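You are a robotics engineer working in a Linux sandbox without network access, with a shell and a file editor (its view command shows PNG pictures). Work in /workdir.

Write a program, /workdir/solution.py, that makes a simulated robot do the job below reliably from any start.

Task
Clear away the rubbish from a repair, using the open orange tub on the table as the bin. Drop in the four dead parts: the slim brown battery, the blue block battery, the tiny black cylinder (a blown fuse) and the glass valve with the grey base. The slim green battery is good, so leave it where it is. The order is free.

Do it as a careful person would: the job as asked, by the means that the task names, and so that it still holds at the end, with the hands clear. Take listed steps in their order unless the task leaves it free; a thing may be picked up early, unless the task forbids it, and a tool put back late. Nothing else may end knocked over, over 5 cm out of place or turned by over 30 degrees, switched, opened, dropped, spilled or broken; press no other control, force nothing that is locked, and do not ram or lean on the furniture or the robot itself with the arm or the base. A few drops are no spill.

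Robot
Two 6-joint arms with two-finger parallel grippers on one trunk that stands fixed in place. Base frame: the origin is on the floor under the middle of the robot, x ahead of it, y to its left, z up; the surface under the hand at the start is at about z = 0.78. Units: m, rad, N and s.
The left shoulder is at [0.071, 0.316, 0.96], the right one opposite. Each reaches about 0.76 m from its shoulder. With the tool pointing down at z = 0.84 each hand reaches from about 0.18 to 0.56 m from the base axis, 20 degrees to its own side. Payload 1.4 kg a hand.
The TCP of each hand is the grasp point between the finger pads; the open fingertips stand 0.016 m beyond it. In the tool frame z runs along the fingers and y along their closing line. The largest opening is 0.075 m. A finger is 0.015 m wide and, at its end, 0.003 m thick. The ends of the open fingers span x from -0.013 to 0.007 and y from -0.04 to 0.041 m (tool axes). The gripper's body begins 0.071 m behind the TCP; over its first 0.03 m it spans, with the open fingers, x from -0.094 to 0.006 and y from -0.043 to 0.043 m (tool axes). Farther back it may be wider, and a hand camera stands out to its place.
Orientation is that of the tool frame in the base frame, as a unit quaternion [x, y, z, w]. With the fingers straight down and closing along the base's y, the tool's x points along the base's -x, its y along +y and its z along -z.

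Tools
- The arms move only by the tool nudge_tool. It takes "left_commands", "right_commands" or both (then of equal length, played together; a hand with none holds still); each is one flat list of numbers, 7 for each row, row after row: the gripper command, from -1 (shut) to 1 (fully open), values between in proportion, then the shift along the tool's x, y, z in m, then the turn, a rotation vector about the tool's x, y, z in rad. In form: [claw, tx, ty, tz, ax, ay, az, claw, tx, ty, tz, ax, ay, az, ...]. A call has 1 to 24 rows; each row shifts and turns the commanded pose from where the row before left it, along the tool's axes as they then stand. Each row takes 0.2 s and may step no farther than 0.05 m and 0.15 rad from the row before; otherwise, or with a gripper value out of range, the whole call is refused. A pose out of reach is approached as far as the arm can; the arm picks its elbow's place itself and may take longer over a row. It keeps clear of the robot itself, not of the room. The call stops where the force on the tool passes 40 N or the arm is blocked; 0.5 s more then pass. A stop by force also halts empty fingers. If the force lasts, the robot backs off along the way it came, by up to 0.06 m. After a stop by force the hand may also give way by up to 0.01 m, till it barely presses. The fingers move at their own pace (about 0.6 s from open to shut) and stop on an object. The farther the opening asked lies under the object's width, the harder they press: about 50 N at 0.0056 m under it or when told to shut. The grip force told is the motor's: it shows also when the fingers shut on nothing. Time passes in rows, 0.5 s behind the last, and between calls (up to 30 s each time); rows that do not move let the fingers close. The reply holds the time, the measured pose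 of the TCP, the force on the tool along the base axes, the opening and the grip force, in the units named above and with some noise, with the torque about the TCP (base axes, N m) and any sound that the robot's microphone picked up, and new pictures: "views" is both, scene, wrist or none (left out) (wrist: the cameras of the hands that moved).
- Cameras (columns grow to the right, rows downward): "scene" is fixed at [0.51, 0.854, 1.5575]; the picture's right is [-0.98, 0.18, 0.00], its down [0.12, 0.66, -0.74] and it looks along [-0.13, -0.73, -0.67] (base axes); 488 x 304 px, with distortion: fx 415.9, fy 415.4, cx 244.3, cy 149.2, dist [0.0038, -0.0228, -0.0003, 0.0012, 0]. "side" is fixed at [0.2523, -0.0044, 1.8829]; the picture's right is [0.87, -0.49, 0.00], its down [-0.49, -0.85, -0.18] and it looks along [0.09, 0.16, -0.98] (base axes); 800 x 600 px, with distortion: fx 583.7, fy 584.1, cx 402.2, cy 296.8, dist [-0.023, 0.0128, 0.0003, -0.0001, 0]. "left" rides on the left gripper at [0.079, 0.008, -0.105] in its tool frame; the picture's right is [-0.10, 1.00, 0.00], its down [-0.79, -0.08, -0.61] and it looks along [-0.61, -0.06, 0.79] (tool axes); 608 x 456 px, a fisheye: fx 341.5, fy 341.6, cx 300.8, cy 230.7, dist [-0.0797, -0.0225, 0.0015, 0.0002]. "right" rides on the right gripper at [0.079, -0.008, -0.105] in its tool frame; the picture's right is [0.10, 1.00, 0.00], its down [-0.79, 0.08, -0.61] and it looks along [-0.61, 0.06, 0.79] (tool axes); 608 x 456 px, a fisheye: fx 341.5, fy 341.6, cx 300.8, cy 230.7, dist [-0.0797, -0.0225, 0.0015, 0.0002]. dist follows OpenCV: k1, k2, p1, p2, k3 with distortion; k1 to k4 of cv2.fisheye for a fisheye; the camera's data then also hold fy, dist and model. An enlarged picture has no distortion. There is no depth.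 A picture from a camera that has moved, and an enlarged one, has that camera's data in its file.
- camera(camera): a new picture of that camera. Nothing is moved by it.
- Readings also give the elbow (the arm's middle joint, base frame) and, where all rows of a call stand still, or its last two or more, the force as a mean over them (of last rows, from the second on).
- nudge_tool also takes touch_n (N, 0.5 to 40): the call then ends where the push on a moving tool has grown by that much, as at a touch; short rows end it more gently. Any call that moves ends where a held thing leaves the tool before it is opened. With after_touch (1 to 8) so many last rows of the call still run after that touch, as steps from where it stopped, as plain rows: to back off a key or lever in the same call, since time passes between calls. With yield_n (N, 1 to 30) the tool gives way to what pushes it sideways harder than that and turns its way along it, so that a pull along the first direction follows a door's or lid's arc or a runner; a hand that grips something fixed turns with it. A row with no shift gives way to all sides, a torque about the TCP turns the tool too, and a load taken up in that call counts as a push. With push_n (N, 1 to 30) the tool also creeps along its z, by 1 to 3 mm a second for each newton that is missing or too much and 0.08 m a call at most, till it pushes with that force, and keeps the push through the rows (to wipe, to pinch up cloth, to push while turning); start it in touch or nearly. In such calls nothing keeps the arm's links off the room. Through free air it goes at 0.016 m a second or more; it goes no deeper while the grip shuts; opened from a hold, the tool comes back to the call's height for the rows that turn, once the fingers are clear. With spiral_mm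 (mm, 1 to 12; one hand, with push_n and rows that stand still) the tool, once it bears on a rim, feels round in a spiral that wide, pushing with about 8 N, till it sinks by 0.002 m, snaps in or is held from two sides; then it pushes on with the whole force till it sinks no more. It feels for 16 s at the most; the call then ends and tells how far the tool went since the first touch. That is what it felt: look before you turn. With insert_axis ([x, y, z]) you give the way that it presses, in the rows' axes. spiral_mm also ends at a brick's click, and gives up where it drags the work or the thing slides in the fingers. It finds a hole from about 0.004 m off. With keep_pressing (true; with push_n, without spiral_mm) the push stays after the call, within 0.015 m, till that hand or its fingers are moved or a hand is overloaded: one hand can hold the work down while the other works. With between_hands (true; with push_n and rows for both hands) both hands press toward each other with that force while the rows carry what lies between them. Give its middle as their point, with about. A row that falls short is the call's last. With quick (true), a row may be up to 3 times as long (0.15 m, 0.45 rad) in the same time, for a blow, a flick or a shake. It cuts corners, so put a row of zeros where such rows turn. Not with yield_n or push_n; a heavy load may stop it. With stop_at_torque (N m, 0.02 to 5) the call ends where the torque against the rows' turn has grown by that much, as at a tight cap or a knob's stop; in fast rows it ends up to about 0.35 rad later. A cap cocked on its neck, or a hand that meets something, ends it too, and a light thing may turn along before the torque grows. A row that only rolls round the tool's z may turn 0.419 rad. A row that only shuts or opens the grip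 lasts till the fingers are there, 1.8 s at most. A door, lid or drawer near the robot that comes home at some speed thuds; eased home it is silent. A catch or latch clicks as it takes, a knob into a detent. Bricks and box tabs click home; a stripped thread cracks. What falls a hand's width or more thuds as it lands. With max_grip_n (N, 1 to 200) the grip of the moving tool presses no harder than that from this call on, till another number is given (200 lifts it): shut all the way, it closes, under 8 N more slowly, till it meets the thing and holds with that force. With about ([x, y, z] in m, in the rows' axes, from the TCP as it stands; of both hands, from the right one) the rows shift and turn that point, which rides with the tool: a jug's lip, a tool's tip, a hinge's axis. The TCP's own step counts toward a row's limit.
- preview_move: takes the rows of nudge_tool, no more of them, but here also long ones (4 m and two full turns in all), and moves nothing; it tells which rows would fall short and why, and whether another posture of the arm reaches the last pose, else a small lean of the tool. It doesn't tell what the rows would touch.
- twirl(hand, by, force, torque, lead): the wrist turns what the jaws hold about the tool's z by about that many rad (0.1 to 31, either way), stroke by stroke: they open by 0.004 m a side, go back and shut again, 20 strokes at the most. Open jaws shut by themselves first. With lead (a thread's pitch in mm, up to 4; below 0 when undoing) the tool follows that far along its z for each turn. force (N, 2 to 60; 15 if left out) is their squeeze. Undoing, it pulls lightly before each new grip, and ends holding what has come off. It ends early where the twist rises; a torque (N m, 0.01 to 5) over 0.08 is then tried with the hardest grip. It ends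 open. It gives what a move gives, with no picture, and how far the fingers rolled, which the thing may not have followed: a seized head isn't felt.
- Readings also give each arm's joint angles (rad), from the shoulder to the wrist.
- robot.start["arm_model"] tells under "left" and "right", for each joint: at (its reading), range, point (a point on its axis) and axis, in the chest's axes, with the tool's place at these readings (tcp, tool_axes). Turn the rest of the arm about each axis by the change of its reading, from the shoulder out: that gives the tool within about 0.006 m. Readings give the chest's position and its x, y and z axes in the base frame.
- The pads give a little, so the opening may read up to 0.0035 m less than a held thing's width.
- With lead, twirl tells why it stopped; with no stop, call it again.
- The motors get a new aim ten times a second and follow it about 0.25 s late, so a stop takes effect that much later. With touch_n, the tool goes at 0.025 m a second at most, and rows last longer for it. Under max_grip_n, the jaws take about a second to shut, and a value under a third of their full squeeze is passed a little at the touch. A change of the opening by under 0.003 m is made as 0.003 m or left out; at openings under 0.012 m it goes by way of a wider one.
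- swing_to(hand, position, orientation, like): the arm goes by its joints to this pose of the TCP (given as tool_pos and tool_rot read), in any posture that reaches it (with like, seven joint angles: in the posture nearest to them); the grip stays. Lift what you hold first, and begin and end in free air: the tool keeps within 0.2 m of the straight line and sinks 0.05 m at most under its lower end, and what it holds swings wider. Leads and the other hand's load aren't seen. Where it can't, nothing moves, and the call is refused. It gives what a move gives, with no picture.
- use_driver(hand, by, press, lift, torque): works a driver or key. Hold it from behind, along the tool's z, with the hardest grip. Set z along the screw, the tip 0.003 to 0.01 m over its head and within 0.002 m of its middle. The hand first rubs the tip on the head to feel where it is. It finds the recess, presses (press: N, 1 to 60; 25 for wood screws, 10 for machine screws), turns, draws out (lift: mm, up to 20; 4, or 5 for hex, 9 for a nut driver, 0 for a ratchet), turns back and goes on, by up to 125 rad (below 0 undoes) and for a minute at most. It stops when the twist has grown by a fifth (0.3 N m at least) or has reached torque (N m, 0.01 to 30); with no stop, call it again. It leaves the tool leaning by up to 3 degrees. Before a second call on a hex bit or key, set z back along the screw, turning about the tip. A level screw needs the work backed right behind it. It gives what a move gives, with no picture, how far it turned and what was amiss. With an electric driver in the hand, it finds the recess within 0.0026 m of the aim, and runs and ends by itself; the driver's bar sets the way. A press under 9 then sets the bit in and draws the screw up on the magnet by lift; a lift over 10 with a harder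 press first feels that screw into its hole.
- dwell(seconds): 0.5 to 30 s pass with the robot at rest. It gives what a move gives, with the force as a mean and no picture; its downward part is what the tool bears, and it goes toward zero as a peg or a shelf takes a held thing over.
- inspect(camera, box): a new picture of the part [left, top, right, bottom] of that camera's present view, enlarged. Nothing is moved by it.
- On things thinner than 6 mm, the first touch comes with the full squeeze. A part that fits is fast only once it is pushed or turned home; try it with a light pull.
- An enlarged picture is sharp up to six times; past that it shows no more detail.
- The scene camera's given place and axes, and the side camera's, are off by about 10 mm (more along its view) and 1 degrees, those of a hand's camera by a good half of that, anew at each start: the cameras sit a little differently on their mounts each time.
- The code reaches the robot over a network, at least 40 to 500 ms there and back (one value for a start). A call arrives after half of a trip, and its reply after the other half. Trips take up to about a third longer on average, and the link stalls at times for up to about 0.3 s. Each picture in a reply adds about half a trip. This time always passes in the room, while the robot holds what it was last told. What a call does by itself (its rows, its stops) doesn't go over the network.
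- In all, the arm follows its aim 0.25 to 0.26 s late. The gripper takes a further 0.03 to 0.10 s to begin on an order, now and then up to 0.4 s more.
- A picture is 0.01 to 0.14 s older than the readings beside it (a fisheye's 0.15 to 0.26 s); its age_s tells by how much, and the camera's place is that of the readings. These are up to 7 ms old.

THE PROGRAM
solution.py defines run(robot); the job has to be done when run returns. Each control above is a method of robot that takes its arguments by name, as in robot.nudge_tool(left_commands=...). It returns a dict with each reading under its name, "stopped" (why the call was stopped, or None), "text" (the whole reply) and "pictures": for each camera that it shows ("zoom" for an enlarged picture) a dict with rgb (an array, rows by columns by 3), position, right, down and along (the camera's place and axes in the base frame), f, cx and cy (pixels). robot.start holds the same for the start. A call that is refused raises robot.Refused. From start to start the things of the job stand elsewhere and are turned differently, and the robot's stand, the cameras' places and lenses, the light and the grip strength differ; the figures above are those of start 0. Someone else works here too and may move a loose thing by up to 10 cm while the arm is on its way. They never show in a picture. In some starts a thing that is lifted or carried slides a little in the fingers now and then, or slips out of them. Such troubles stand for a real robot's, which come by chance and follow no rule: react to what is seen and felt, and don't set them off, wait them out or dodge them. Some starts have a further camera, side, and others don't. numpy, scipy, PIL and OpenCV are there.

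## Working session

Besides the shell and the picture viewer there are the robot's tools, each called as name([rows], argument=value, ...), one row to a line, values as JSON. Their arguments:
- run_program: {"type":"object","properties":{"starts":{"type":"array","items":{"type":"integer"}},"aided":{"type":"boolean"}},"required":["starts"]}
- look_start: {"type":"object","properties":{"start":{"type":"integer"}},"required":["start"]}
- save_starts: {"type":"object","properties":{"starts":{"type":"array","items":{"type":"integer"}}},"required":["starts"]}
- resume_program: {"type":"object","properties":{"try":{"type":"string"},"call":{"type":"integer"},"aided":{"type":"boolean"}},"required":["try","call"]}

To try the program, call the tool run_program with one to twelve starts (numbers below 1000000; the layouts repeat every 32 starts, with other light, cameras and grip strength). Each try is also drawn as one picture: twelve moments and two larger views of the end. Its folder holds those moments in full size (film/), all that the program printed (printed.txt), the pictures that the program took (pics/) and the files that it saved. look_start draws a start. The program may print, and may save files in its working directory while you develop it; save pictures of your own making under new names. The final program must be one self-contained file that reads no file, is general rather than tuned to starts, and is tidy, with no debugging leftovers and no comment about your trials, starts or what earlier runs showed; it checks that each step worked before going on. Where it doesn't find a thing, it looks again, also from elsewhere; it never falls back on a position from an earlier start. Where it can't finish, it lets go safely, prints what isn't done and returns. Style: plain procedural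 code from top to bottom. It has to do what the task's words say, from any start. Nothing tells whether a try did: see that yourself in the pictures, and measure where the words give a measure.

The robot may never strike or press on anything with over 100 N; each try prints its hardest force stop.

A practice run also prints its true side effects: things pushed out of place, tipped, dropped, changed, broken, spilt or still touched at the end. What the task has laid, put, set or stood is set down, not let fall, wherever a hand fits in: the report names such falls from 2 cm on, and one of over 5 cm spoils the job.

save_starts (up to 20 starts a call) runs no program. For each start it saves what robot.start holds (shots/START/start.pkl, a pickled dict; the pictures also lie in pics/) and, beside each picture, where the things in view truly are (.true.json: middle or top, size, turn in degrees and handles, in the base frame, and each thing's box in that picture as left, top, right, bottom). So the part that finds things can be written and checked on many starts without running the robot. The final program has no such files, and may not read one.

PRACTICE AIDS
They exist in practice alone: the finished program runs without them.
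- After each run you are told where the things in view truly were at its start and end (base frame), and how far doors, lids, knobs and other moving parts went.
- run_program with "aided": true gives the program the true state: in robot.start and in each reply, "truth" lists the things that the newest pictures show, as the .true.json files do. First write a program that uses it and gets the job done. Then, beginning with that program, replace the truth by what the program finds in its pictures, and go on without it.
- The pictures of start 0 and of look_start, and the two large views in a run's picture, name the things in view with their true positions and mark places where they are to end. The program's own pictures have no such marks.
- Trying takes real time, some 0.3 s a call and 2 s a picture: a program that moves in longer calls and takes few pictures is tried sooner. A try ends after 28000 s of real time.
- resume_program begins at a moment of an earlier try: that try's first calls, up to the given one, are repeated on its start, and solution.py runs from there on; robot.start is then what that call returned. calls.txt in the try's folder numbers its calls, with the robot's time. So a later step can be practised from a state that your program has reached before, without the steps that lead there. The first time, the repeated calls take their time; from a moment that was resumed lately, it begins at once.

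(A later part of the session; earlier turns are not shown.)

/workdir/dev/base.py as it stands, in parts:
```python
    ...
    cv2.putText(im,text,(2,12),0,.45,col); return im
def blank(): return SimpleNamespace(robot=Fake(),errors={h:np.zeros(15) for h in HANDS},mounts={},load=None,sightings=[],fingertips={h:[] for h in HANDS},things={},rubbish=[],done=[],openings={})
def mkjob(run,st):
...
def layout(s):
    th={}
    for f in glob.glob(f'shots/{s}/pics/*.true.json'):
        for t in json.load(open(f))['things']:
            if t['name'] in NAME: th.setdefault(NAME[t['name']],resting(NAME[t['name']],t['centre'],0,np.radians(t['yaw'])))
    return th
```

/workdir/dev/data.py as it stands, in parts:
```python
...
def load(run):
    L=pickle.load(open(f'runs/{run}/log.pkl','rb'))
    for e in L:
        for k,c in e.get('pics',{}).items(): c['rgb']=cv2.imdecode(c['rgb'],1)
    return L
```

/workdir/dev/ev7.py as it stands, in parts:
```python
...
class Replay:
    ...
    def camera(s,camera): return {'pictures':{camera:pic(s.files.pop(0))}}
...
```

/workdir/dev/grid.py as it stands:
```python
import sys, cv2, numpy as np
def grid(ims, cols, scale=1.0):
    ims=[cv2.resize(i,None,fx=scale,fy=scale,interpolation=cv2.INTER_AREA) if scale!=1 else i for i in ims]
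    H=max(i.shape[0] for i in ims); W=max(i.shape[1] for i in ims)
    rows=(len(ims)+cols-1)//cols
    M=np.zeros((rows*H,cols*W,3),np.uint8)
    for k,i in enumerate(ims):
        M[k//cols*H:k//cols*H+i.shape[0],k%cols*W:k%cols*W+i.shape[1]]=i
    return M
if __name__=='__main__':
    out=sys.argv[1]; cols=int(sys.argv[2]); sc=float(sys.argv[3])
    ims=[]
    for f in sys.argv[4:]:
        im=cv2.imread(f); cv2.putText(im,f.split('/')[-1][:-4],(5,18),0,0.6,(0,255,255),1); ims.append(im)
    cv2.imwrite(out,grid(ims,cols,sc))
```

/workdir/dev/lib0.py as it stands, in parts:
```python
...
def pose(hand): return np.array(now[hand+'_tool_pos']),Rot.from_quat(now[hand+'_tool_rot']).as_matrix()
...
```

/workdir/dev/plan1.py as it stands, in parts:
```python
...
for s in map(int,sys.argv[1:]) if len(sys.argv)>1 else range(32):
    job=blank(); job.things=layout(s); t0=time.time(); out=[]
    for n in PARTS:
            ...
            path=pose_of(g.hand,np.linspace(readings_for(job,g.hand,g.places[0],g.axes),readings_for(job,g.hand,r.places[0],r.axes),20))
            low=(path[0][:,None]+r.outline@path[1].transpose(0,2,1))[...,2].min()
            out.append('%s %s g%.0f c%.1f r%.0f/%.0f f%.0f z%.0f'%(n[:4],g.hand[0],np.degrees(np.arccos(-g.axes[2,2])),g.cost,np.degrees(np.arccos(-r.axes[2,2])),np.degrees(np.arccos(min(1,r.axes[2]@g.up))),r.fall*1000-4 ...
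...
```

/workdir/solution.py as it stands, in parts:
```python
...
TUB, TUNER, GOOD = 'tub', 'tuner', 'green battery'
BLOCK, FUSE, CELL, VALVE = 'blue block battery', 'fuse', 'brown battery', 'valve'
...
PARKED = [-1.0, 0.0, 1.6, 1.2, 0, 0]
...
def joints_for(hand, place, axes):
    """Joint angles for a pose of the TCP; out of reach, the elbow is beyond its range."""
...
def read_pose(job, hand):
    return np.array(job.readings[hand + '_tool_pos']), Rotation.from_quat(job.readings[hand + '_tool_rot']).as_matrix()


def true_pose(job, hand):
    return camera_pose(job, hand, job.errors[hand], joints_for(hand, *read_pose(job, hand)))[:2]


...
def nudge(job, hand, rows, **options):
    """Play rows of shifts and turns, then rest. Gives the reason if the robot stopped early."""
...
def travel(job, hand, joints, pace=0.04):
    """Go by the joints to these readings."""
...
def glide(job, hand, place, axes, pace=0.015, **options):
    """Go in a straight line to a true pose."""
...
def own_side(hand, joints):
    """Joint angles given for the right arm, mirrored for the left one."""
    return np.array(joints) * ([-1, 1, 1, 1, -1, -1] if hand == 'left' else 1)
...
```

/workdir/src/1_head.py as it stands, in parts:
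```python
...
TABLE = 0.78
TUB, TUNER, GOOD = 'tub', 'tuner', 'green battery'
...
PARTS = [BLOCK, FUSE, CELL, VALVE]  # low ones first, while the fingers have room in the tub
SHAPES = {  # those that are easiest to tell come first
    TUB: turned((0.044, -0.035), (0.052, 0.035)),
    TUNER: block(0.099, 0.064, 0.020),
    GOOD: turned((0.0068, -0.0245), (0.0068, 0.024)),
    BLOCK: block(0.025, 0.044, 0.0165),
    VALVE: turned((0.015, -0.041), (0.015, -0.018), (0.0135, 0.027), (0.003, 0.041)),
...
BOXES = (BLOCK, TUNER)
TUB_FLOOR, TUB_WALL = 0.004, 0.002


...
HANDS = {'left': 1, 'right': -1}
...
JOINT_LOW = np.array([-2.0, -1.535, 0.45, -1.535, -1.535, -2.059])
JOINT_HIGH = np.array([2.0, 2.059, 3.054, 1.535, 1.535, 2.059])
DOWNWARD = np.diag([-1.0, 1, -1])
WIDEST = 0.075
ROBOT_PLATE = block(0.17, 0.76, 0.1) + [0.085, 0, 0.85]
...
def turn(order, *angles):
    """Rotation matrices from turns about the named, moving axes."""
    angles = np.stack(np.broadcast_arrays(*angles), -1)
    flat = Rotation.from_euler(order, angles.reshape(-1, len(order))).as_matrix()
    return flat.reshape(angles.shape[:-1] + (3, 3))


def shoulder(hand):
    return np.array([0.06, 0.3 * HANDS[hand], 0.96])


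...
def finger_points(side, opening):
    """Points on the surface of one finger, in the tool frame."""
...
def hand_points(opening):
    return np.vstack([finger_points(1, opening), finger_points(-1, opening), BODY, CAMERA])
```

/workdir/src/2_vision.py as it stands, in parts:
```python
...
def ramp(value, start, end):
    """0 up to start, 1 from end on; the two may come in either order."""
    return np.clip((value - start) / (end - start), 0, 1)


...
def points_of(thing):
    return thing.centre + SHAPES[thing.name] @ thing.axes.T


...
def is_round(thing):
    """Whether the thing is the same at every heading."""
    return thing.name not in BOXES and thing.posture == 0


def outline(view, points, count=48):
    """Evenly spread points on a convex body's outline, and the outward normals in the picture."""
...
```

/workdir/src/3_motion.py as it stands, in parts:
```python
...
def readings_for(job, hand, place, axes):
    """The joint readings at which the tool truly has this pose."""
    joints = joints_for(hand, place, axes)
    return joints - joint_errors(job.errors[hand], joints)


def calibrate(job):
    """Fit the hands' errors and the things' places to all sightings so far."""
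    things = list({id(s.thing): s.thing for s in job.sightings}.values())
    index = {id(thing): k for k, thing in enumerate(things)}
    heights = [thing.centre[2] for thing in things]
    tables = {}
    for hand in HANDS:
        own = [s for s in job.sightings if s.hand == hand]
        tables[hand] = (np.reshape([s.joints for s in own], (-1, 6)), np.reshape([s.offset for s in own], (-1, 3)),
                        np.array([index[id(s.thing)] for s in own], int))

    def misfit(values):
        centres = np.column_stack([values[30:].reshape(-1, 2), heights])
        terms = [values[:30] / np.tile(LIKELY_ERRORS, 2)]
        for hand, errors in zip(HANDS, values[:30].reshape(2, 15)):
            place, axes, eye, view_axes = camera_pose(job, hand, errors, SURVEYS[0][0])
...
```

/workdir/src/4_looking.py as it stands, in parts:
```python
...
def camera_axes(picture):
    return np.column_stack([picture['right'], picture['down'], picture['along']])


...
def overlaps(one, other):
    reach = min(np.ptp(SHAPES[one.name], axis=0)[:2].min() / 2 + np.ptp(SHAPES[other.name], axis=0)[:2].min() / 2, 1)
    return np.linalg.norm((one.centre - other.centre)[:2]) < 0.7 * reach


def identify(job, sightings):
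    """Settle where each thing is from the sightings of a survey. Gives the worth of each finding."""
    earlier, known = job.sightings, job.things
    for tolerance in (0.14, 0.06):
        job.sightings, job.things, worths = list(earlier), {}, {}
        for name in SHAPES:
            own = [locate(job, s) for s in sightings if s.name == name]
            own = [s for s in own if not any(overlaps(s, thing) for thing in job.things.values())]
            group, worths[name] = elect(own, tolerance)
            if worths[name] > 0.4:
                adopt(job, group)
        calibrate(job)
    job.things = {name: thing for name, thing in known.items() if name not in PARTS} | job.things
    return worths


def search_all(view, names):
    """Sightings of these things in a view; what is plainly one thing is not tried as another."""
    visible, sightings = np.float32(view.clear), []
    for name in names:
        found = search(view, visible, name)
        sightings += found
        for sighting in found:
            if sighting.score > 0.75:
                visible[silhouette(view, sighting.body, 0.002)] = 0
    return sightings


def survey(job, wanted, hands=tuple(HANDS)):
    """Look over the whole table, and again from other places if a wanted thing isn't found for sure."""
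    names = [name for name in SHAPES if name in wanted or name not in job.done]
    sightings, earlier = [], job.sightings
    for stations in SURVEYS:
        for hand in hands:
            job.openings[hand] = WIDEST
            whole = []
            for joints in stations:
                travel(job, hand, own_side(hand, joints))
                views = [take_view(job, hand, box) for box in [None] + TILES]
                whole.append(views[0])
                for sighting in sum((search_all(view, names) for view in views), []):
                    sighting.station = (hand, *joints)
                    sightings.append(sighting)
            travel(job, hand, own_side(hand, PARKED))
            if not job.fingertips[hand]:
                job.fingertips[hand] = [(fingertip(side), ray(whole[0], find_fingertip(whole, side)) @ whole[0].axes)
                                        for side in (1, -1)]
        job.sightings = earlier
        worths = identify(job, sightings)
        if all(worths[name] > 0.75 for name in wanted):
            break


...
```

```bash
cd /workdir && python3 - <<'EOF'
import re
def sub(f,a,b):
    s=open(f).read(); assert a in s,(f,a); open(f,'w').write(s.replace(a,b))
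sub('src/1_head.py',"TUB_FLOOR, TUB_WALL = 0.004, 0.002\n","")
sub('src/4_looking.py',"""    reach = min(np.ptp(SHAPES[one.name], axis=0)[:2].min() / 2 + np.ptp(SHAPES[other.name], axis=0)[:2].min() / 2, 1)
    return np.linalg.norm((one.centre - other.centre)[:2]) < 0.7 * reach""",
"""    reach = SHAPES[one.name].max(0)[:2].min() + SHAPES[other.name].max(0)[:2].min()
    return np.linalg.norm((one.centre - other.centre)[:2]) < 0.7 * reach""")
sub('src/4_looking.py',"if worths[name] > 0.4:","if worths[name] > (1.0 if name in job.done else 0.6):")
sub('src/4_looking.py','''def survey(job, wanted, hands=tuple(HANDS)):
    """Look over the whole table, and again from other places if a wanted thing isn't found for sure."""
    names = [name for name in SHAPES if name in wanted or name not in job.done]
''','''def survey(job):
    """Look over the whole table, and again from other places if a thing that is needed isn't found for sure."""
''')
sub('src/4_looking.py',"        for hand in hands:\n","        for hand in HANDS:\n")
sub('src/4_looking.py',"search_all(view, names) for view","search_all(view) for view")
sub('src/4_looking.py',"def search_all(view, names):\n    \"\"\"Sightings of these things","def search_all(view):\n    \"\"\"Sightings of all things")
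sub('src/4_looking.py',"    for name in names:\n","    for name in SHAPES:\n")
sub('src/4_looking.py',"if all(worths[name] > 0.75 for name in wanted):","if all(worths[name] > 1.0 for name in [TUB] + PARTS if name not in job.done):")
EOF
cat > src/5_planning.py <<'EOF'
# ---------------------------------------------------------------- planning

CARRY = 0.12  # hand and load stay this far over the table on their way
PAD = np.array([-0.004, 0, 0.006])  # the point between the pads that is brought to a part
SIGHT_LINE = np.linspace(PAD, [0.079, 0, -0.105], 16)
UP = np.array([0, 0, 1.0])


def cells(points):
    """Column and row in a relief, whose cells are millimetres."""
    return np.clip(np.round(points[..., :2] * 1000 + [0, 800]), 0, [999, 1599]).astype(np.int32)


def relief(job, margin, without=None):
    """Map of the heights that the hand has to stay above, with this margin round all that stands on the table."""
    solids = [(points_of(thing) + UP * (0.02 if name == TUNER else 0.004), True)  # the tuner has a switch on top
              for name, thing in job.things.items() if name not in (TUB, without)]
    solids.append((ROBOT_PLATE, True))
    if TUB in job.things:
        centre = job.things[TUB].centre
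        base, rim = SHAPES[TUB].reshape(2, -1, 3) * [0.98, 0.98, 1] + centre + 0.004 * UP
        solids += [(ring, False) for ring in np.linspace(base, rim, 8)] + [(base, True)]
        solids += [(centre + points, True) for points in job.rubbish]
    heights = np.full((1600, 1000), TABLE, np.float32)
    for points, filled in sorted(solids, key=lambda solid: solid[0][:, 2].max()):
        hull, top = cv2.convexHull(cells(points)), float(points[:, 2].max())
        cv2.polylines(heights, [hull], True, top, 1 + round(2000 * margin))
        if filled:
            cv2.fillConvexPoly(heights, hull, top)
    return heights


def clearance(heights, places, axes, points):
    """How far the tool could sink from each pose before one of these points, which ride with it, is stopped."""
    at = places[..., None, :] + points @ np.swapaxes(axes, -1, -2)
    column, row = np.moveaxis(cells(at), -1, 0)
    return (at[..., 2] - heights[row, column]).min(-1)


def leeway(job, hand, places, axes):
    """How far the joints stay from their limits, for each pose."""
    joints = readings_for(job, hand, places, axes)
    return np.minimum(joints - JOINT_LOW, JOINT_HIGH - joints).min(-1)


def bearing(hand, place):
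    x, y, _ = place - shoulder(hand)
    return np.arctan2(y, x)


def way_is_free(heights, grip):
    """Whether the open hand can come down to a part, and the part go up with it, without meeting anything."""
    places = np.linspace(grip.places[0], grip.places[-1], 14)
    return (clearance(heights, places, grip.axes, grip.outline).min() > 0
            and clearance(heights, places[:-1], grip.axes, grip.points).min() > 0)


def plan_grips(job, hand, part):
    """For each slant of the hand, the best way to take a part with the closing line level."""
    body = points_of(part)
    height = body[:, 2].max() - TABLE
    outward = bearing(hand, part.centre)
    headings = (outward + np.radians(np.arange(-105, 106, 15)) if is_round(part)
                else part.heading + np.arange(4) * np.pi / 2)
    plans = {}
    for trouble, (room, margin) in enumerate([(0.026, 0.012), (0.02, 0.006), (0.014, 0.003)]):
        heights = relief(job, margin, without=part.name)
        for pitch in np.radians(np.arange(-15, 71, 5)):
            for heading in headings:
                axes = turn('ZY', heading, -pitch) @ DOWNWARD
                width = np.ptp(body @ axes[:, 1])
                opening = min(width + room, WIDEST)
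                tips = (finger_points(1, opening) @ axes[2]).min()
                place = np.append(part.centre[:2], TABLE + 0.8 * height - 0.004) - axes @ PAD
                place[2] = max(place[2], TABLE + min(0.005, 0.2 * height) - tips)
                away = (UP - axes[:, 2]) / (1 - axes[2, 2])
                places = place + np.outer([CARRY, TABLE + height + 0.008 - place[2] - tips, 0], away)
                slack = leeway(job, hand, places, axes).min()
                if width > 0.06 or slack < 0.04:
                    continue
                grip = SimpleNamespace(
                    hand=hand, name=part.name, aim=part, anchor=part.centre.copy(), axes=axes, places=places,
                    opening=opening, outline=hand_points(opening), points=(body - place) @ axes, width=width)
                tried = sum(name == part.name and np.trace(axes.T @ other) > 2.9 for name, other in job.failures)
                grip.cost = (trouble + tried + abs(pitch - 0.2) + 0.5 * (1 - np.cos(heading - outward)) + 40 * width
                             + ramp(slack, 0.2, 0.04) + 1.5 * (clearance(heights, place, axes, SIGHT_LINE) < 0))
                if (pitch not in plans or grip.cost < plans[pitch].cost) and way_is_free(heights, grip):
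                    plans[pitch] = grip
    return list(plans.values())


def plan_release(job, load, spots, most_tilt):
    """The best way to bring a load straight down onto one of these spots and to open the fingers there."""
    hand = load.hand
    heading, pitch, roll = np.radians(np.mgrid[-60:61:20, 0:76:5, -40:41:40].reshape(3, -1))
    axes = turn('ZYZ', bearing(hand, spots.mean(0)) + heading, -pitch, roll) @ DOWNWARD
    tilt = np.arccos(np.clip(axes[:, 2] @ load.axes[2], -1, 1))
    opening = min(load.width + 0.008, WIDEST)
    points = np.vstack([hand_points(opening), load.points])
    which, spot = np.indices((len(axes), len(spots))).reshape(2, -1)
    high = spots[spot] - axes[which] @ load.points.mean(0)
    high[:, 2] = TABLE + 0.095 - (axes[:, 2] @ load.points.T).min(1)[which]
    keep = (leeway(job, hand, high, axes[which]) > 0.04) & (tilt[which] < most_tilt)
    which, high = which[keep], high[keep]
    sink = clearance(relief(job, 0.004), high, axes[which], points) - 0.002
    low, fall = high - np.outer(sink, UP), 0.095 - sink
    slack = leeway(job, hand, np.stack([high, low]), axes[which]).min(0)
    cost = (100 * fall + 40 * np.ptp(SHAPES[load.name][:, 2]) * tilt[which] + ramp(slack, 0.2, 0.04)
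            + (0.5 * abs(roll) + 0.3 * abs(heading) + 0.5 * pitch)[which])
    cost[(slack < 0.04) | (fall > 0.042)] = np.inf
    if not np.isfinite(cost).any():
        return None
    k = cost.argmin()
    chosen, outward = axes[which[k]], bearing(hand, high[k])
    short = high[k] - 0.06 * np.array([np.cos(outward), np.sin(outward), 0])
    short[2] = TABLE + CARRY - (points @ chosen[2]).min()
    return SimpleNamespace(hand=hand, aim=None, axes=chosen, places=np.array([short, high[k], low[k]]),
                           cost=cost[k], opening=opening, fall=fall[k])


def plan_into_tub(job, load):
    spots = np.mgrid[-4:5, -4:5, 0:1].reshape(3, -1).T * 0.007
    tub = job.things[TUB]
    plan = plan_release(job, load, tub.centre + spots[np.linalg.norm(spots, axis=1) < 0.03], np.inf)
    if plan:
        plan.aim, plan.anchor = tub, tub.centre.copy()
    return plan


def plan_hand_over(job, load):
    """A way to stand the load on the table where the other hand can take it."""
    other = next(hand for hand in HANDS if hand != load.hand)
    spots = np.mgrid[0.3:0.56:0.02, -0.14:0.15:0.02, TABLE:TABLE:1j].reshape(3, -1).T
    table = cv2.convexHull(cells(np.array([sighting.thing.centre for sighting in job.sightings])))
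    column, row = cells(spots).T
    spots = spots[(relief(job, 0.045, without=load.name)[row, column] < TABLE + 0.001)
                  & (np.linalg.norm((spots - shoulder(other))[:, :2], axis=1) < 0.56)
                  & [cv2.pointPolygonTest(table, (float(c), float(r)), False) > 0 for c, r in zip(column, row)]]
    return plan_release(job, load, spots, 0.03) if len(spots) else None


def choose_grip(job, part):
    """The grip that suits both the part's place and the tub; failing that, one to hand the part over with."""
    grips = sorted((g for hand in HANDS for g in plan_grips(job, hand, part)), key=lambda g: g.cost)
    best, best_cost = None, np.inf
    for grip in grips:
        if grip.cost + 1 < best_cost:
            release = plan_into_tub(job, grip)
            if release and grip.cost + release.cost < best_cost:
                best, best_cost = grip, grip.cost + release.cost
    return best or next((grip for grip in grips if plan_hand_over(job, grip)), None)
EOF
python3 - <<'EOF'
def sub(f,a,b):
    s=open(f).read(); assert a in s,(f,a); open(f,'w').write(s.replace(a,b))
sub('/workdir/dev/base.py',"done=[],","done=[],failures=[],")
sub('/workdir/dev/plan1.py',"job.things=layout(s);","job.things=layout(s); job.sightings=[SimpleNamespace(thing=t) for t in job.things.values()];")
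sub('/workdir/dev/plan1.py',"r.outline@","np.vstack([hand_points(r.opening),g.points])@")
sub('/workdir/dev/plan1.py',"g.up","g.axes[2]")
EOF
export OMP_NUM_THREADS=1 OPENBLAS_NUM_THREADS=1; (python3 dev/plan1.py $(seq 0 15) > /tmp/o1 2>&1 & python3 dev/plan1.py $(seq 16 31) > /tmp/o2 2>&1; wait); cat /tmp/o1 /tmp/o2
```

```text
0 blue l g10 c1.1 r15/5 f7 z120 | fuse l g15 c0.7 r15/0 f22 z120 | brow l g15 c0.6 r15/10 f3 z119 | valv l g25 c1.4 r25/0 f22 z120 18s
1 blue l g20 c1.2 r15/5 f5 z120 | fuse r g15 c0.8 r0/15 f8 z120 | brow r g30 c0.9 r35/5 f2 z120 | valv r g10 c1.2 r10/0 f22 z120 26s
2 blue r g20 c1.2 r35/15 f13 z118 | fuse l g40 c1.1 r45/5 f16 z119 | brow l g45 c1.1 r45/0 f8 z119 | valv r g25 c1.4 r30/5 f27 z120 17s
3 blue l g15 c1.1 r20/5 f3 z120 | fuse l g35 c1.0 r40/5 f7 z120 | brow l g20 c0.7 r10/14 f2 z120 | valv r g35 c1.6 r35/0 f22 z120 17s
4 blue r g25 c1.3 r15/10 f3 z118 | fuse l g45 c1.2 r45/0 f12 z120 | brow r g10 c0.6 r5/7 f2 z120 | valv r g20 c1.3 r20/0 f26 z120 24s
5 blue l g5 c1.1 r35/30 f11 z111 | fuse l g35 c1.0 r25/10 f29 z120 | brow l g50 c1.2 r50/0 f12 z120 | valv r g45 c1.8 r50/5 f37 z120 15s
6 blue l g10 c1.0 r30/20 f9 z117 | fuse r g35 c1.0 r45/10 f16 z120 | brow l g45 c2.2 r25/20 f7 z113 | valv r g30 c1.5 r35/5 f31 z120 17s
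7 blue RELAY l[ 0.54 -0.02  0.79] | blue RELAY r[0.52 0.04 0.79] | fuse r g40 c1.1 r55/15 f29 z120 | brow r g50 c1.2 r50/0 f25 z120 | valv r g35 c1.6 r50/15 f22 z119 5s
8 blue l g10 c1.2 r40/30 f14 z111 | fuse l g35 c2.0 r45/10 f33 z118 | brow l g45 c1.1 r45/0 f17 z120 | valv l g65 c2.1 r40/25 f17 z117 14s
9 blue l g5 c1.5 r50/45 f20 z100 | fuse r g50 c1.3 r55/5 f25 z120 | brow l g50 c1.2 r45/5 f22 z120 | valv r g40 c1.7 r50/30 f31 z115 11s
10 blue l g15 c2.4 r35/20 f22 z112 | fuse l g20 c0.8 r25/16 f14 z120 | brow l g25 c0.8 r25/0 f7 z120 | valv l g35 c1.6 r35/0 f26 z120 15s
11 blue l g10 c1.1 r45/35 f22 z108 | fuse l g40 c1.1 r55/15 f34 z119 | brow l g50 c1.2 r55/5 f19 z120 | valv l g65 c2.1 r45/20 f22 z114 10s
12 blue r g35 c1.5 r30/5 f12 z114 | fuse r g30 c0.9 r40/10 f17 z117 | brow l g30 c0.9 r45/15 f2 z120 | valv r g25 c1.4 r25/0 f22 z120 14s
13 blue l g15 c1.3 r55/40 f28 z109 | fuse r g40 c1.1 r60/20 f30 z120 | brow r g50 c1.2 r45/5 f28 z120 | valv r g60 c2.0 r50/34 f30 z119 11s
/workdir/dev/plan1.py:16: RuntimeWarning: invalid value encountered in arccos
  out.append('%s %s g%.0f c%.1f r%.0f/%.0f f%.0f z%.0f'%(n[:4],g.hand[0],np.degrees(np.arccos(-g.axes[2,2])),g.cost,np.degrees(np.arccos(-r.axes[2,2])),np.degrees(np.arccos(min(1,r.axes[2]@g.axes[2]))),r.fall*1000-4,(low-TABLE)*1000)); break
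14 blue r g5 c1.6 r15/20 f3 z116 | fuse r g15 c0.8 rnan/15 f24 z120 | brow r g15 c0.6 r0/15 f6 z118 | valv r g5 c1.3 r5/0 f33 z120 23s
15 blue r g15 c1.3 r35/20 f12 z114 | fuse l g50 c1.3 r50/0 f21 z120 | brow r g20 c0.7 r35/15 f11 z119 | valv r g25 c1.4 r30/5 f31 z120 20s
16 blue l g10 c1.5 r40/30 f20 z114 | fuse l g35 c1.0 r50/15 f32 z120 | brow l g25 c0.8 r35/22 f21 z118 | valv l g30 c1.5 r35/5 f37 z120 12s
17 blue l g35 c1.7 r25/10 f2 z117 | fuse r g25 c0.9 r35/10 f14 z120 | brow l g35 c1.0 r20/15 f4 z120 | valv r g30 c1.5 r30/0 f26 z120 21s
18 blue l g10 c1.2 r40/30 f14 z114 | fuse l g30 c0.9 r40/10 f33 z120 | brow l g55 c1.3 r35/20 f11 z120 | valv l g30 c1.5 r40/10 f37 z118 13s
19 blue l g10 c1.4 r45/35 f25 z109 | fuse l g40 c1.1 r55/15 f34 z119 | brow l g40 c1.0 r40/0 f26 z120 | valv r g45 c1.8 r55/10 f38 z118 10s
20 blue l g35 c2.4 r55/20 f31 z117 | fuse l g50 c1.3 r55/5 f33 z120 | brow l g45 c1.1 r45/0 f28 z120 | valv r g55 c2.0 r55/0 f33 z120 4s
21 blue l g15 c3.3 r15/0 f8 z120 | fuse l g10 c0.6 r10/0 f18 z120 | brow l g15 c0.6 r15/10 f2 z120 | valv l g35 c1.6 r35/0 f18 z120 19s
22 blue l g10 c1.2 r50/40 f25 z103 | fuse l g40 c1.1 r60/20 f38 z120 | brow l g40 c1.0 r40/0 f26 z120 | valv l g55 c2.0 r45/32 f31 z115 7s
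23 blue r g45 c1.7 r25/20 f4 z116 | fuse l g30 c0.9 r40/10 f17 z119 | brow l g40 c1.0 r45/5 f8 z120 | valv r g25 c1.4 r25/0 f33 z120 20s
24 blue l g10 c1.2 r25/15 f8 z120 | fuse l g30 c0.9 r40/10 f18 z115 | brow l g20 c0.7 r35/15 f7 z120 | valv l g40 c1.7 r40/0 f29 z120 15s
25 blue r g10 c1.2 r40/30 f20 z110 | fuse r g45 c1.6 r50/5 f31 z84 | brow r g40 c1.0 r35/5 f24 z120 | valv r g35 c1.6 r40/5 f38 z120 13s
26 blue l g10 c1.0 r45/35 f22 z108 | fuse l g30 c0.9 r50/20 f35 z120 | brow l g45 c1.1 r40/5 f26 z120 | valv r g50 c1.9 r60/10 f38 z119 11s
27 blue l g15 c1.1 r55/40 f28 z104 | fuse RELAY r[0.4  0.   0.79] | fuse RELAY l[0.4  0.   0.79] | brow l g45 c1.1 r45/0 f28 z120 | valv r g30 c1.5 r75/45 f27 z112 11s
28 blue r g10 c1.0 r40/30 f14 z111 | fuse l g45 c1.2 r45/0 f22 z119 | brow l g40 c1.0 r45/5 f6 z120 | valv r g30 c1.5 r35/5 f36 z120 23s
29 blue r g25 c1.2 r15/10 f3 z120 | fuse l g25 c0.9 r35/10 f14 z120 | brow r g45 c1.1 r45/0 f3 z108 | valv r g10 c1.2 r10/0 f26 z120 32s
30 blue l g20 c1.4 r15/5 f5 z120 | fuse l g15 c0.7 r15/0 f22 z120 | brow l g15 c0.6 r15/10 f2 z120 | valv l g30 c1.5 r30/0 f22 z120 18s
31 blue r g10 c1.1 r25/15 f8 z120 | fuse l g50 c1.3 r45/5 f12 z116 | brow l g25 c0.8 r35/10 f7 z120 | valv r g25 c1.4 r25/0 f29 z120 24s
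```

```bash
cd /workdir && sed -i 's/(fall > 0.042)/(fall > 0.056)/' src/5_planning.py && export OMP_NUM_THREADS=1 && python3 dev/plan1.py 7 27 20 && python3 - <<'EOF'
import sys; sys.path.insert(0,'dev')
from base import *
for s in range(32):
    L=layout(s); print(s,'tub',L[TUB].centre[:2],'d %.3f'%min(np.linalg.norm((L[TUB].centre-shoulder(h))[:2]) for h in HANDS), ' parts',[ '%.2f'%min(np.linalg.norm((L[n].centre-shoulder(h))[:2]) for h in HANDS) for n in PARTS])
EOF
```

```text
7 blue l g20 c2.2 r70/50 f44 z113 | fuse r g35 c1.0 r60/25 f36 z120 | brow r g40 c1.0 r60/20 f23 z118 | valv r g50 c1.9 r50/0 f46 z120 5s
27 blue l g15 c1.1 r55/40 f28 z104 | fuse l g35 c1.0 r45/10 f44 z120 | brow l g45 c1.1 r45/0 f30 z120 | valv r g60 c2.0 r60/0 f43 z120 8s
20 blue l g35 c2.4 r55/20 f31 z117 | fuse l g50 c1.3 r55/5 f33 z120 | brow l g45 c1.1 r45/0 f28 z120 | valv r g55 c2.0 r55/0 f33 z120 4s
0 tub [0.574 0.245] d 0.517  parts ['0.41', '0.32', '0.45', '0.43']
1 tub [ 0.419 -0.002] d 0.467  parts ['0.36', '0.26', '0.38', '0.31']
2 tub [0.567 0.   ] d 0.589  parts ['0.45', '0.38', '0.54', '0.44']
3 tub [0.512 0.083] d 0.501  parts ['0.46', '0.39', '0.43', '0.62']
4 tub [ 0.471 -0.045] d 0.484  parts ['0.36', '0.33', '0.38', '0.51']
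5 tub [0.599 0.1  ] d 0.575  parts ['0.43', '0.50', '0.45', '0.59']
6 tub [0.563 0.052] d 0.561  parts ['0.40', '0.42', '0.57', '0.53']
7 tub [ 0.701 -0.081] d 0.677  parts ['0.53', '0.61', '0.48', '0.53']
8 tub [0.622 0.068] d 0.608  parts ['0.40', '0.49', '0.50', '0.43']
9 tub [0.637 0.01 ] d 0.646  parts ['0.42', '0.42', '0.55', '0.60']
10 tub [0.617 0.26 ] d 0.558  parts ['0.39', '0.39', '0.37', '0.57']
11 tub [0.669 0.116] d 0.636  parts ['0.41', '0.57', '0.43', '0.53']
12 tub [ 0.57  -0.052] d 0.567  parts ['0.49', '0.49', '0.47', '0.53']
13 tub [ 0.658 -0.009] d 0.665  parts ['0.35', '0.42', '0.43', '0.59']
14 tub [ 0.404 -0.281] d 0.345  parts ['0.22', '0.23', '0.37', '0.19']
15 tub [ 0.574 -0.025] d 0.583  parts ['0.46', '0.48', '0.48', '0.48']
16 tub [0.662 0.166] d 0.617  parts ['0.32', '0.49', '0.50', '0.50']
17 tub [0.532 0.035] d 0.541  parts ['0.39', '0.30', '0.38', '0.49']
18 tub [0.663 0.226] d 0.608  parts ['0.35', '0.40', '0.41', '0.54']
19 tub [0.654 0.072] d 0.636  parts ['0.36', '0.38', '0.48', '0.62']
20 tub [0.677 0.039] d 0.670  parts ['0.62', '0.62', '0.51', '0.70']
21 tub [0.55  0.154] d 0.511  parts ['0.29', '0.32', '0.39', '0.59']
22 tub [0.694 0.186] d 0.644  parts ['0.41', '0.61', '0.44', '0.69']
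23 tub [ 0.548 -0.031] d 0.557  parts ['0.41', '0.45', '0.48', '0.48']
24 tub [0.608 0.238] d 0.551  parts ['0.26', '0.52', '0.35', '0.63']
25 tub [ 0.64  -0.078] d 0.621  parts ['0.47', '0.41', '0.35', '0.40']
26 tub [0.666 0.084] d 0.643  parts ['0.48', '0.40', '0.46', '0.66']
27 tub [0.685 0.061] d 0.669  parts ['0.50', '0.43', '0.49', '0.59']
28 tub [0.583 0.005] d 0.600  parts ['0.46', '0.34', '0.43', '0.45']
29 tub [ 0.47  -0.053] d 0.479  parts ['0.39', '0.31', '0.40', '0.28']
30 tub [0.567 0.202] d 0.516  parts ['0.37', '0.32', '0.29', '0.51']
31 tub [ 0.53  -0.006] d 0.554  parts ['0.31', '0.40', '0.38', '0.49']
```

```bash
cd /workdir && cat > src/6_acting.py <<'EOF'
# ---------------------------------------------------------------- handling

SQUEEZE = {BLOCK: 25, FUSE: 20, CELL: 20, VALVE: 15}
TOUCH = 12
TRIES = 6


def rest(job, hand, seconds, **options):
    nudge(job, hand, np.zeros((round(seconds / 0.2), 6)), **options)


def pass_above(job, hand, joints):
    """Rise well over the table, swing round and come down to these joint readings."""
    now = joints_for(hand, *read_pose(job, hand))
    if abs(now - joints).max() > 0.1:
        for station in ([now[0], *PARKED[1:]], [joints[0], *PARKED[1:]], joints):
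            travel(job, hand, station)


def park(job, hand):
    pass_above(job, hand, own_side(hand, PARKED))


def holding(job):
    """Whether the load is still between the fingers."""
    if job.load:
        rest(job, job.load.hand, 0.6)
        if job.readings[job.load.hand + '_grip_width'] < 0.006:
            print(f'The {job.load.name} slipped out of the fingers.')
            job.load = None
    return job.load is not None


def approach(job, plan, stage, **options):
    """Go to one of a plan's places and correct by what is seen there. Gives 'there', 'unseen', 'moved' or 'stopped'."""
    for _ in range(3):
        if settle(job, plan.hand, plan.places[stage], plan.axes, **options):
            return 'stopped'
        seen = look(job, plan.hand)
        if plan.aim:
            if plan.aim.name not in seen:
                return 'unseen'
            if job.things[plan.aim.name] is not plan.aim:
                return 'moved'
            plan.places, plan.anchor = plan.places + plan.aim.centre - plan.anchor, plan.aim.centre.copy()
        if np.linalg.norm(true_pose(job, plan.hand)[0] - plan.places[stage]) < 0.003:
            break
    return 'there'


def come_to_part(job, grip):
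    """Bring the open fingers round a part, with a look at each stage."""
    for stage in range(3):
        outcome = approach(job, grip, stage, **({'touch_n': TOUCH} if stage == 2 else {}))
        if outcome in ('moved', 'stopped') or (outcome == 'unseen' and stage == 1):
            return outcome
        if stage < 2 and not way_is_free(relief(job, 0.001, without=grip.name), grip):
            return 'moved'
    return 'there'


def take(job, grip):
    """Grip a part and lift it. Gives 'held', or what came between."""
    hand = grip.hand
    job.openings[hand] = grip.opening
    pass_above(job, hand, readings_for(job, hand, grip.places[0], grip.axes))
    outcome = come_to_part(job, grip)
    if outcome == 'there':
        job.openings[hand] = 0
        rest(job, hand, 2.0, max_grip_n=SQUEEZE[grip.name])
        if abs(job.readings[hand + '_grip_width'] - grip.width) < 0.006:
            grip.points = (points_of(job.things.pop(grip.name)) - true_pose(job, hand)[0]) @ grip.axes
            job.load = grip
        else:
            outcome, job.openings[hand] = 'missed', grip.opening
            rest(job, hand, 0.8)
    glide(job, hand, grip.places[0], grip.axes, pace=0.01)
    if job.load:
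        outcome = 'held' if holding(job) else 'slipped'
    return outcome


def let_go(job, opening, up_to, axes):
    """Open the fingers and draw them straight out."""
    hand = job.load.hand
    job.load, job.openings[hand] = None, opening
    rest(job, hand, 1.2)
    glide(job, hand, up_to, axes, pace=0.01)


def deliver(job, plan):
    """Bring the load down as planned and let it go. Gives 'delivered', or what came between."""
    load, hand = job.load, plan.hand
    if travel(job, hand, readings_for(job, hand, plan.places[0], plan.axes), pace=0.02):
        return 'stopped'
    for stage in range(2):
        outcome = approach(job, plan, stage)
        if outcome in ('moved', 'stopped') or (outcome == 'unseen' and stage == 1):
            glide(job, hand, plan.places[0], plan.axes)
            return outcome
    short, high, low = plan.places
    for place in (low + 0.03 * UP, low):
        if settle(job, hand, place, plan.axes, pace=0.008, touch_n=TOUCH):
            break
    points = true_pose(job, hand)[0] + load.points @ plan.axes.T
    if plan.aim:
        job.rubbish.append(points - plan.aim.centre)
    if holding(job) and points[:, 2].min() < TABLE + plan.fall + 0.015:
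        let_go(job, plan.opening, high, plan.axes)
        outcome = 'delivered'
        if plan.aim:
            job.done.append(load.name)
            job.rubbish[-1] -= (points[:, 2].min() - TABLE - 0.004) * UP
    else:
        glide(job, hand, high, plan.axes, pace=0.01)
        outcome = 'stopped'
    glide(job, hand, short, plan.axes)
    return outcome


def put_back(job):
    """Stand the load where it was taken."""
    load = job.load
    travel(job, load.hand, readings_for(job, load.hand, load.places[0], load.axes), pace=0.02)
    settle(job, load.hand, load.places[1], load.axes)
    settle(job, load.hand, load.places[2], load.axes, pace=0.008, touch_n=TOUCH)
    let_go(job, load.opening, load.places[0], load.axes)


def clear_away(job, name):
    """One try at bringing a part into the tub. False if the table has to be looked over again."""
    for _ in range(3):
        grip = choose_grip(job, job.things[name])
        if not grip:
            return True
        for hand in HANDS:
            if hand != grip.hand:
                park(job, hand)
        outcome = take(job, grip)
        print(f'Taking the {name} with the {grip.hand} hand: {outcome}.')
        if outcome != 'moved':
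            break
    if outcome != 'held':
        job.failures.append((name, grip.axes))
        return False
    for _ in range(4):
        plan = plan_into_tub(job, grip) or plan_hand_over(job, grip)
        if not plan or outcome == 'unseen':
            break
        outcome = deliver(job, plan)
        print(f'Bringing the {name} to {"the tub" if plan.aim else "the other hand"}: {outcome}.')
        if not holding(job):
            return name in job.done
    put_back(job)
    return False


def run(robot):
    job = SimpleNamespace(
        robot=robot, readings=robot.start, mounts={}, openings={hand: WIDEST for hand in HANDS},
        errors={hand: np.zeros(15) for hand in HANDS}, fingertips={hand: [] for hand in HANDS},
        sightings=[], things={}, load=None, rubbish=[], done=[], failures=[])
    for hand in HANDS:
        place, axes = read_pose(job, hand)
        picture = robot.start['pictures'][hand]
        job.mounts[hand] = ((picture['position'] - place) @ axes, axes.T @ camera_axes(picture))
    for hand in HANDS:
        place, axes = read_pose(job, hand)
        glide(job, hand, place + 0.06 * UP, axes, pace=0.03)
        travel(job, hand, own_side(hand, PARKED))

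    for tries_left in reversed(range(TRIES + 1)):
        survey(job)
        on_table = [name for name in PARTS if name in job.things]
        job.done = [name for name in job.done if name not in on_table]
        if not on_table or TUB not in job.things or not tries_left:
            break
        for name in on_table:
            if not clear_away(job, name):
                break
        for hand in HANDS:
            park(job, hand)

    for name in PARTS:
        if name in job.done:
            print(f'The {name} is in the tub.')
        elif name in job.things:
            print(f'Not done: the {name} is still on the table.')
        else:
            print(f'Not done for sure: the {name} was not put into the tub, and is not seen on the table.')
EOF
cat > dev/wrap.py <<'EOF'


# ======== DEV WRAPPER ========
import pickle,time
np.set_printoptions(precision=3,suppress=True,linewidth=200)
NAME={'dead battery tub':TUB,'tuner':TUNER,'rechargeable cell':GOOD,'9V battery':BLOCK,'fuse carrier':FUSE,'leaked alkaline cell':CELL,'amplifier valve':VALVE}
LOG=[]; TRUTH={}; OUT=open('trace.txt','w'); N=[0]
def say(*a): print('#%d'%N[0],*a,file=OUT,flush=True)
class Spy:
    def __init__(s,r): s.r=r; s.start=r.start; s.note(r.start)
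    def note(s,r):
        for t in r.get('truth') or []:
            if t['name'] in NAME: TRUTH[NAME[t['name']]]=dict(t,call=N[0])
    def __getattr__(s,n):
        def f(**k):
            r=getattr(s.r,n)(**k); N[0]+=1; s.note(r)
            LOG.append(('call',N[0],n,{a:b for a,b in k.items()},{a:b for a,b in r.items() if a!='pictures'}))
            if r.get('stopped'): say('STOP',r['stopped'],{a:b for a,b in k.items() if 'commands' not in a})
            if 'sound' in r.get('text','') or 'thud' in r.get('text',''): say('SOUND',[l for l in r['text'].split('\n') if 'sound' in l or 'thud' in l])
            return r
        return f
def mm(v): return (np.array(v)*1000).round().astype(int).tolist()
def errs(job): return ' '.join('%s%s'%(n[:4],mm(t.centre-TRUTH[n]['centre'])) for n,t in job.things.items() if n in TRUTH)
def snap(job,what):
    import copy
    LOG.append((what,N[0],copy.deepcopy({k:v for k,v in vars(job).items() if k not in('robot','readings')}),{k:v for k,v in job.readings.items() if k!='pictures'},copy.deepcopy(TRUTH)))
_identify,_look,_run,_choose,_into,_rest,_settle,_print=identify,look,run,choose_grip,plan_into_tub,rest,settle,print
def identify(job,S):
    w=_identify(job,S); say('SURVEY',{n[:4]:round(float(v),2) for n,v in w.items()},{n[:4]:t.posture for n,t in job.things.items() if t.posture},errs(job)); snap(job,'survey'); return w
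def look(job,hand):
    snap(job,'prelook'); k=len(job.sightings); before={n:t.centre-true_pose(job,hand)[0] for n,t in job.things.items()}; r=_look(job,hand)
    say(' look',hand[0],' '.join('%s %.2f d%d %s%s'%(s.name[:4],s.score,1000*np.linalg.norm(s.offset),mm(s.thing.centre-true_pose(job,hand)[0]-before[s.name]),'' if sum(x.thing is s.thing for x in job.sightings)>1 else ' NEW') for s in job.sightings[k:]))
    return r
def choose_grip(job,part):
    t=time.process_time(); g=_choose(job,part)
    say('GRIP',part.name,g and '%s pitch %.0f cost %.1f open %d'%(g.hand,np.degrees(np.arccos(-g.axes[2,2])),g.cost,g.opening*1000),'%.0fs'%(time.process_time()-t)); return g
_deliver,_let_go=deliver,let_go
def deliver(job,p):
    say('DELIVER pitch %.0f fall %.0f'%(np.degrees(np.arccos(-p.axes[2,2])),p.fall*1000),p.aim and p.aim.name); r=_deliver(job,p); say('->',r); return r
def let_go(job,*a):
    L=job.load; p,R=true_pose(job,L.hand); pts=p+L.points@R.T
    if TRUTH:
        job.robot.camera(camera=L.hand); t=TRUTH[L.name]; c=p+R@L.points.mean(0)
        say(' release low %d'%(1000*(pts[:,2].min()-TABLE)),'belief-truth',mm(c-t['centre']),'age',N[0]-t['call'],'tub',mm(job.things[TUB].centre-TRUTH[TUB]['centre']),'true z',mm(t['centre'][2]-TABLE))
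    _let_go(job,*a)
def rest(job,hand,s,**k):
    _rest(job,hand,s,**k)
    if k: say(' closed',mm(job.readings[hand+'_grip_width']),job.readings[hand+'_grasp_force'],errs(job))
def settle(job,hand,place,axes,**k):
    n=N[0]; r=_settle(job,hand,place,axes,**k); e=true_pose(job,hand)[0]-place
    if r or np.linalg.norm(e)>0.003: say(' settle',N[0]-n,mm(e),r)
    return r
def print(*a,**k):
    _print(*a,**k)
    if not k: say('PRINT',*a)
def run(robot):
    try: _run(Spy(robot))
    finally: pickle.dump(LOG,open('log.pkl','wb'))
EOF
cat > dev/build.py <<'EOF'
import sys,glob
s='\n\n\n'.join(open(f).read().strip('\n') for f in sorted(glob.glob('/workdir/src/*.py')))+'\n'
if len(sys.argv)>1: s+=open('/workdir/dev/wrap.py').read()
for f in sys.argv[2:]: s+=open(f).read()
compile(s,'solution.py','exec'); open('/workdir/solution.py','w').write(s); print(len(s.split('\n')),'lines')
EOF
python3 dev/build.py dev
```

```text
1080 lines
```

run_program(starts=[0,2], aided=true)

```text
start 0: the program ran to its end; ended at 461 s after 293 calls; force stops 0; side effects: none; picture: runs/008_start0/film.png
truly, at the start (base frame, m): leaked alkaline cell middle [0.499, 0.4, 0.805], turned 179.0 degrees; dead battery tub middle [0.574, 0.245, 0.815], turned -93.0 degrees; fuse carrier middle [0.362, 0.193, 0.793], turned 118.0 degrees; amplifier valve middle [0.428, -0.074, 0.822], turned -158.0 degrees; 9V battery middle [0.432, 0.139, 0.788], turned 92.0 degrees; mixer mic mute button middle [0.37, -0.479, 0.843], slid to -0.0 (shut 0.0, open 0.002); mixer mic pan knob middle [0.417, -0.485, 0.849], turned to 135.0 degrees (shut 0.0, open 270.0); mixer mic low knob middle [0.469, -0.485, 0.849], turned to 135.0 degrees (shut 0.0, open 270.0); mixer mic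 high knob middle [0.521, -0.485, 0.849], turned to 135.0 degrees (shut 0.0, open 270.0); mixer mic fader middle [0.26, -0.485, 0.847], slid to 0.0 (shut 0.0, open 0.075); mixer synth mute button middle [0.37, -0.531, 0.843], slid to -0.0 (shut 0.0, open 0.002); mixer synth pan knob middle [0.417, -0.537, 0.849], turned to 135.0 degrees (shut 0.0, open 270.0); tuner middle [0.45, 0.55, 0.79], turned -90.0 degrees; tuner power switch middle [0.449, 0.516, 0.812], turned to -24.0 degrees (shut -24.0, open 24.0); mixer synth low knob middle [0.469, -0.537, 0.849], turned to 135.0 degrees (shut 0.0, open 270.0); mixer mic gain knob middle [0.573, -0.485, 0.849], turned to 135.0 degrees (shut 0.0, open 270.0)
truly, at the end (base frame, m): leaked alkaline cell middle [0.572, 0.271, 0.791], turned 98.0 degrees; dead battery tub middle [0.573, 0.245, 0.815], turned -93.0 degrees; fuse carrier middle [0.602, 0.261, 0.797], turned -180.0 degrees; amplifier valve middle [0.54, 0.245, 0.849], turned -132.0 degrees; 9V battery middle [0.577, 0.245, 0.797], turned 45.0 degrees; mixer synth fader middle [0.26, -0.537, 0.847], slid to 0.0 (shut 0.0, open 0.075); mixer drums fader middle [0.26, -0.589, 0.847], slid to 0.0 (shut 0.0, open 0.075); mixer mic fader middle [0.26, -0.485, 0.847], slid to 0.0 (shut 0.0, open 0.075); mixer tone fader middle [0.26, -0.641, 0.847], slid to 0.0 (shut 0.0, open 0.075); mixer vinyl fader middle [0.26, -0.693, 0.847], slid to 0.0 (shut 0.0, open 0.075); mixer synth mute button middle [0.37, -0.531, 0.843], slid to -0.0 (shut 0.0, open 0.002); mixer drums mute button middle [0.37, -0.583, 0.843], slid to -0.0 (shut 0.0, open 0.002); mixer mic mute button middle [0.37, -0.479, 0.843], slid to -0.0 (shut 0.0, open 0.002); mixer tone mute button middle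 [0.37, -0.635, 0.843], slid to -0.0 (shut 0.0, open 0.002); mixer synth pan knob middle [0.417, -0.537, 0.849], turned to 135.0 degrees (shut 0.0, open 270.0); mixer drums pan knob middle [0.417, -0.589, 0.849], turned to 135.0 degrees (shut 0.0, open 270.0)
truly, parts that move: mixer mic mute button slides from 0 (shut) to 2 (open) mm: -0 at the start, -0 to -0 on the way, -0 at the end; mixer mic pan knob turns from 0 (shut) to 270 (open) degrees: 135 at the start, 135 to 135 on the way, 135 at the end; mixer mic low knob turns from 0 (shut) to 270 (open) degrees: 135 at the start, 135 to 135 on the way, 135 at the end; mixer mic high knob turns from 0 (shut) to 270 (open) degrees: 135 at the start, 135 to 135 on the way, 135 at the end; mixer mic fader slides from 0 (shut) to 75 (open) mm: 0 at the start, 0 to 0 on the way, 0 at the end; mixer synth mute button slides from 0 (shut) to 2 (open) mm: -0 at the start, -0 to -0 on the way, -0 at the end; mixer synth pan knob turns from 0 (shut) to 270 (open) degrees: 135 at the start, 135 to 135 on the way, 135 at the end; tuner power switch turns from -24 (shut) to 24 (open) degrees: -24 at the start, -24 to -24 on the way, -24 at the end
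Taking the blue block battery with the left hand: held.
Bringing the blue block battery to the tub: stopped.
The blue block battery slipped out of the fingers.
Taking the blue block battery with the left hand: held.
Bringing the blue block battery to the tub: delivered.
Taking the fuse with the left hand: held.
Bringing the fuse to the tub: stopped.
Bringing the fuse to the tub: delivered.
Taking the brown battery with the left hand: held.
Bringing the brown battery to the tub: delivered.
Taking the valve with the left hand: held.
Bringing the valve to the tub: stopped.
Bringing the valve to the tub: delivered.
The blue block battery is in the tub.
The fuse is in the tub.
The brown battery is in the tub.
The valve is in the tub.

start 2: the program ran to its end; ended at 852 s after 575 calls; force stops 0; side effects: none; picture: runs/008_start2/film.png
truly, at the start (base frame, m): leaked alkaline cell middle [0.56, 0.109, 0.805], turned 135.0 degrees; dead battery tub middle [0.567, 0.0, 0.815], turned 106.0 degrees; fuse carrier middle [0.408, -0.149, 0.793], turned -136.0 degrees; amplifier valve middle [0.492, -0.203, 0.822], turned -42.0 degrees; 9V battery middle [0.455, -0.075, 0.788], turned -86.0 degrees; mixer mic low knob middle [0.419, -0.485, 0.849], turned to 135.0 degrees (shut 0.0, open 270.0); mixer mic pan knob middle [0.367, -0.485, 0.849], turned to 135.0 degrees (shut 0.0, open 270.0); mixer mic mute button middle [0.32, -0.479, 0.843], slid to -0.0 (shut 0.0, open 0.002); mixer mic high knob middle [0.471, -0.485, 0.849], turned to 135.0 degrees (shut 0.0, open 270.0); mixer mic gain knob middle [0.523, -0.485, 0.849], turned to 135.0 degrees (shut 0.0, open 270.0); tuner power switch middle [0.399, 0.516, 0.812], turned to -24.0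 degrees (shut -24.0, open 24.0); mixer synth low knob middle [0.419, -0.537, 0.849], turned to 135.0 degrees (shut 0.0, open 270.0); mixer synth pan knob middle [0.367, -0.537, 0.849], turned to 135.0 degrees (shut 0.0, open 270.0); rechargeable cell middle [0.595, 0.19, 0.805], turned 180.0 degrees; mixer synth mute button middle [0.32, -0.531, 0.843], slid to -0.0 (shut 0.0, open 0.002); mixer synth high knob middle [0.471, -0.537, 0.849], turned to 135.0 degrees (shut 0.0, open 270.0)
truly, at the end (base frame, m): leaked alkaline cell middle [0.56, 0.109, 0.805], turned 135.0 degrees; dead battery tub middle [0.567, 0.0, 0.815], turned 106.0 degrees; fuse carrier middle [0.408, -0.149, 0.793], turned -136.0 degrees; amplifier valve middle [0.492, -0.203, 0.822], turned -42.0 degrees; 9V battery middle [0.415, -0.093, 0.788], turned -48.0 degrees; mixer synth fader middle [0.21, -0.537, 0.847], slid to 0.0 (shut 0.0, open 0.075); mixer drums fader middle [0.21, -0.589, 0.847], slid to 0.0 (shut 0.0, open 0.075); mixer mic fader middle [0.21, -0.485, 0.847], slid to 0.0 (shut 0.0, open 0.075); mixer tone fader middle [0.21, -0.641, 0.847], slid to 0.0 (shut 0.0, open 0.075); mixer drums mute button middle [0.32, -0.583, 0.843], slid to -0.0 (shut 0.0, open 0.002); mixer synth mute button middle [0.32, -0.531, 0.843], slid to -0.0 (shut 0.0, open 0.002); mixer tone mute button middle [0.32, -0.635, 0.843], slid to -0.0 (shut 0.0, open 0.002); mixer mic mute button middle [0.32, -0.479, 0.843], slid to -0.0 (shut 0.0, open 0.002); mixer vinyl fader middle [0.21, -0.693, 0.847], slid to 0.0 (shut 0.0, open 0.075); mixer synth pan knob middle [0.367, -0.537, 0.849], turned to 135.0 degrees (shut 0.0, open 270.0); mixer drums pan knob middle [0.367, -0.589, 0.849], turned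 to 135.0 degrees (shut 0.0, open 270.0)
truly, parts that move: mixer mic low knob turns from 0 (shut) to 270 (open) degrees: 135 at the start, 135 to 135 on the way, 135 at the end; mixer mic pan knob turns from 0 (shut) to 270 (open) degrees: 135 at the start, 135 to 135 on the way, 135 at the end; mixer mic mute button slides from 0 (shut) to 2 (open) mm: -0 at the start, -0 to -0 on the way, -0 at the end; mixer mic high knob turns from 0 (shut) to 270 (open) degrees: 135 at the start, 135 to 135 on the way, 135 at the end; mixer mic gain knob turns from 0 (shut) to 270 (open) degrees: 135 at the start, 135 to 135 on the way, 135 at the end; tuner power switch turns from -24 (shut) to 24 (open) degrees: -24 at the start, -24 to -24 on the way, -24 at the end; mixer synth low knob turns from 0 (shut) to 270 (open) degrees: 135 at the start, 135 to 135 on the way, 135 at the end; mixer synth pan knob turns from 0 (shut) to 270 (open) degrees: 135 at the start, 135 to 135 on the way, 135 at the end
Taking the blue block battery with the right hand: held.
Bringing the blue block battery to the tub: stopped.
Bringing the blue block battery to the other hand: delivered.
The blue block battery slipped out of the fingers.
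Taking the blue block battery with the right hand: slipped.
Taking the blue block battery with the left hand: held.
Bringing the blue block battery to the other hand: stopped.
Bringing the blue block battery to the other hand: stopped.
Bringing the blue block battery to the other hand: stopped.
Bringing the blue block battery to the other hand: stopped.
Taking the blue block battery with the left hand: held.
Bringing the blue block battery to the other hand: delivered.
Taking the blue block battery with the right hand: held.
Bringing the blue block battery to the other hand: delivered.
Taking the blue block battery with the right hand: held.
Bringing the blue block battery to the other hand: delivered.
Not done: the blue block battery is still on the table.
Not done: the fuse is still on the table.
Not done: the brown battery is still on the table.
Not done: the valve is still on the table.
```

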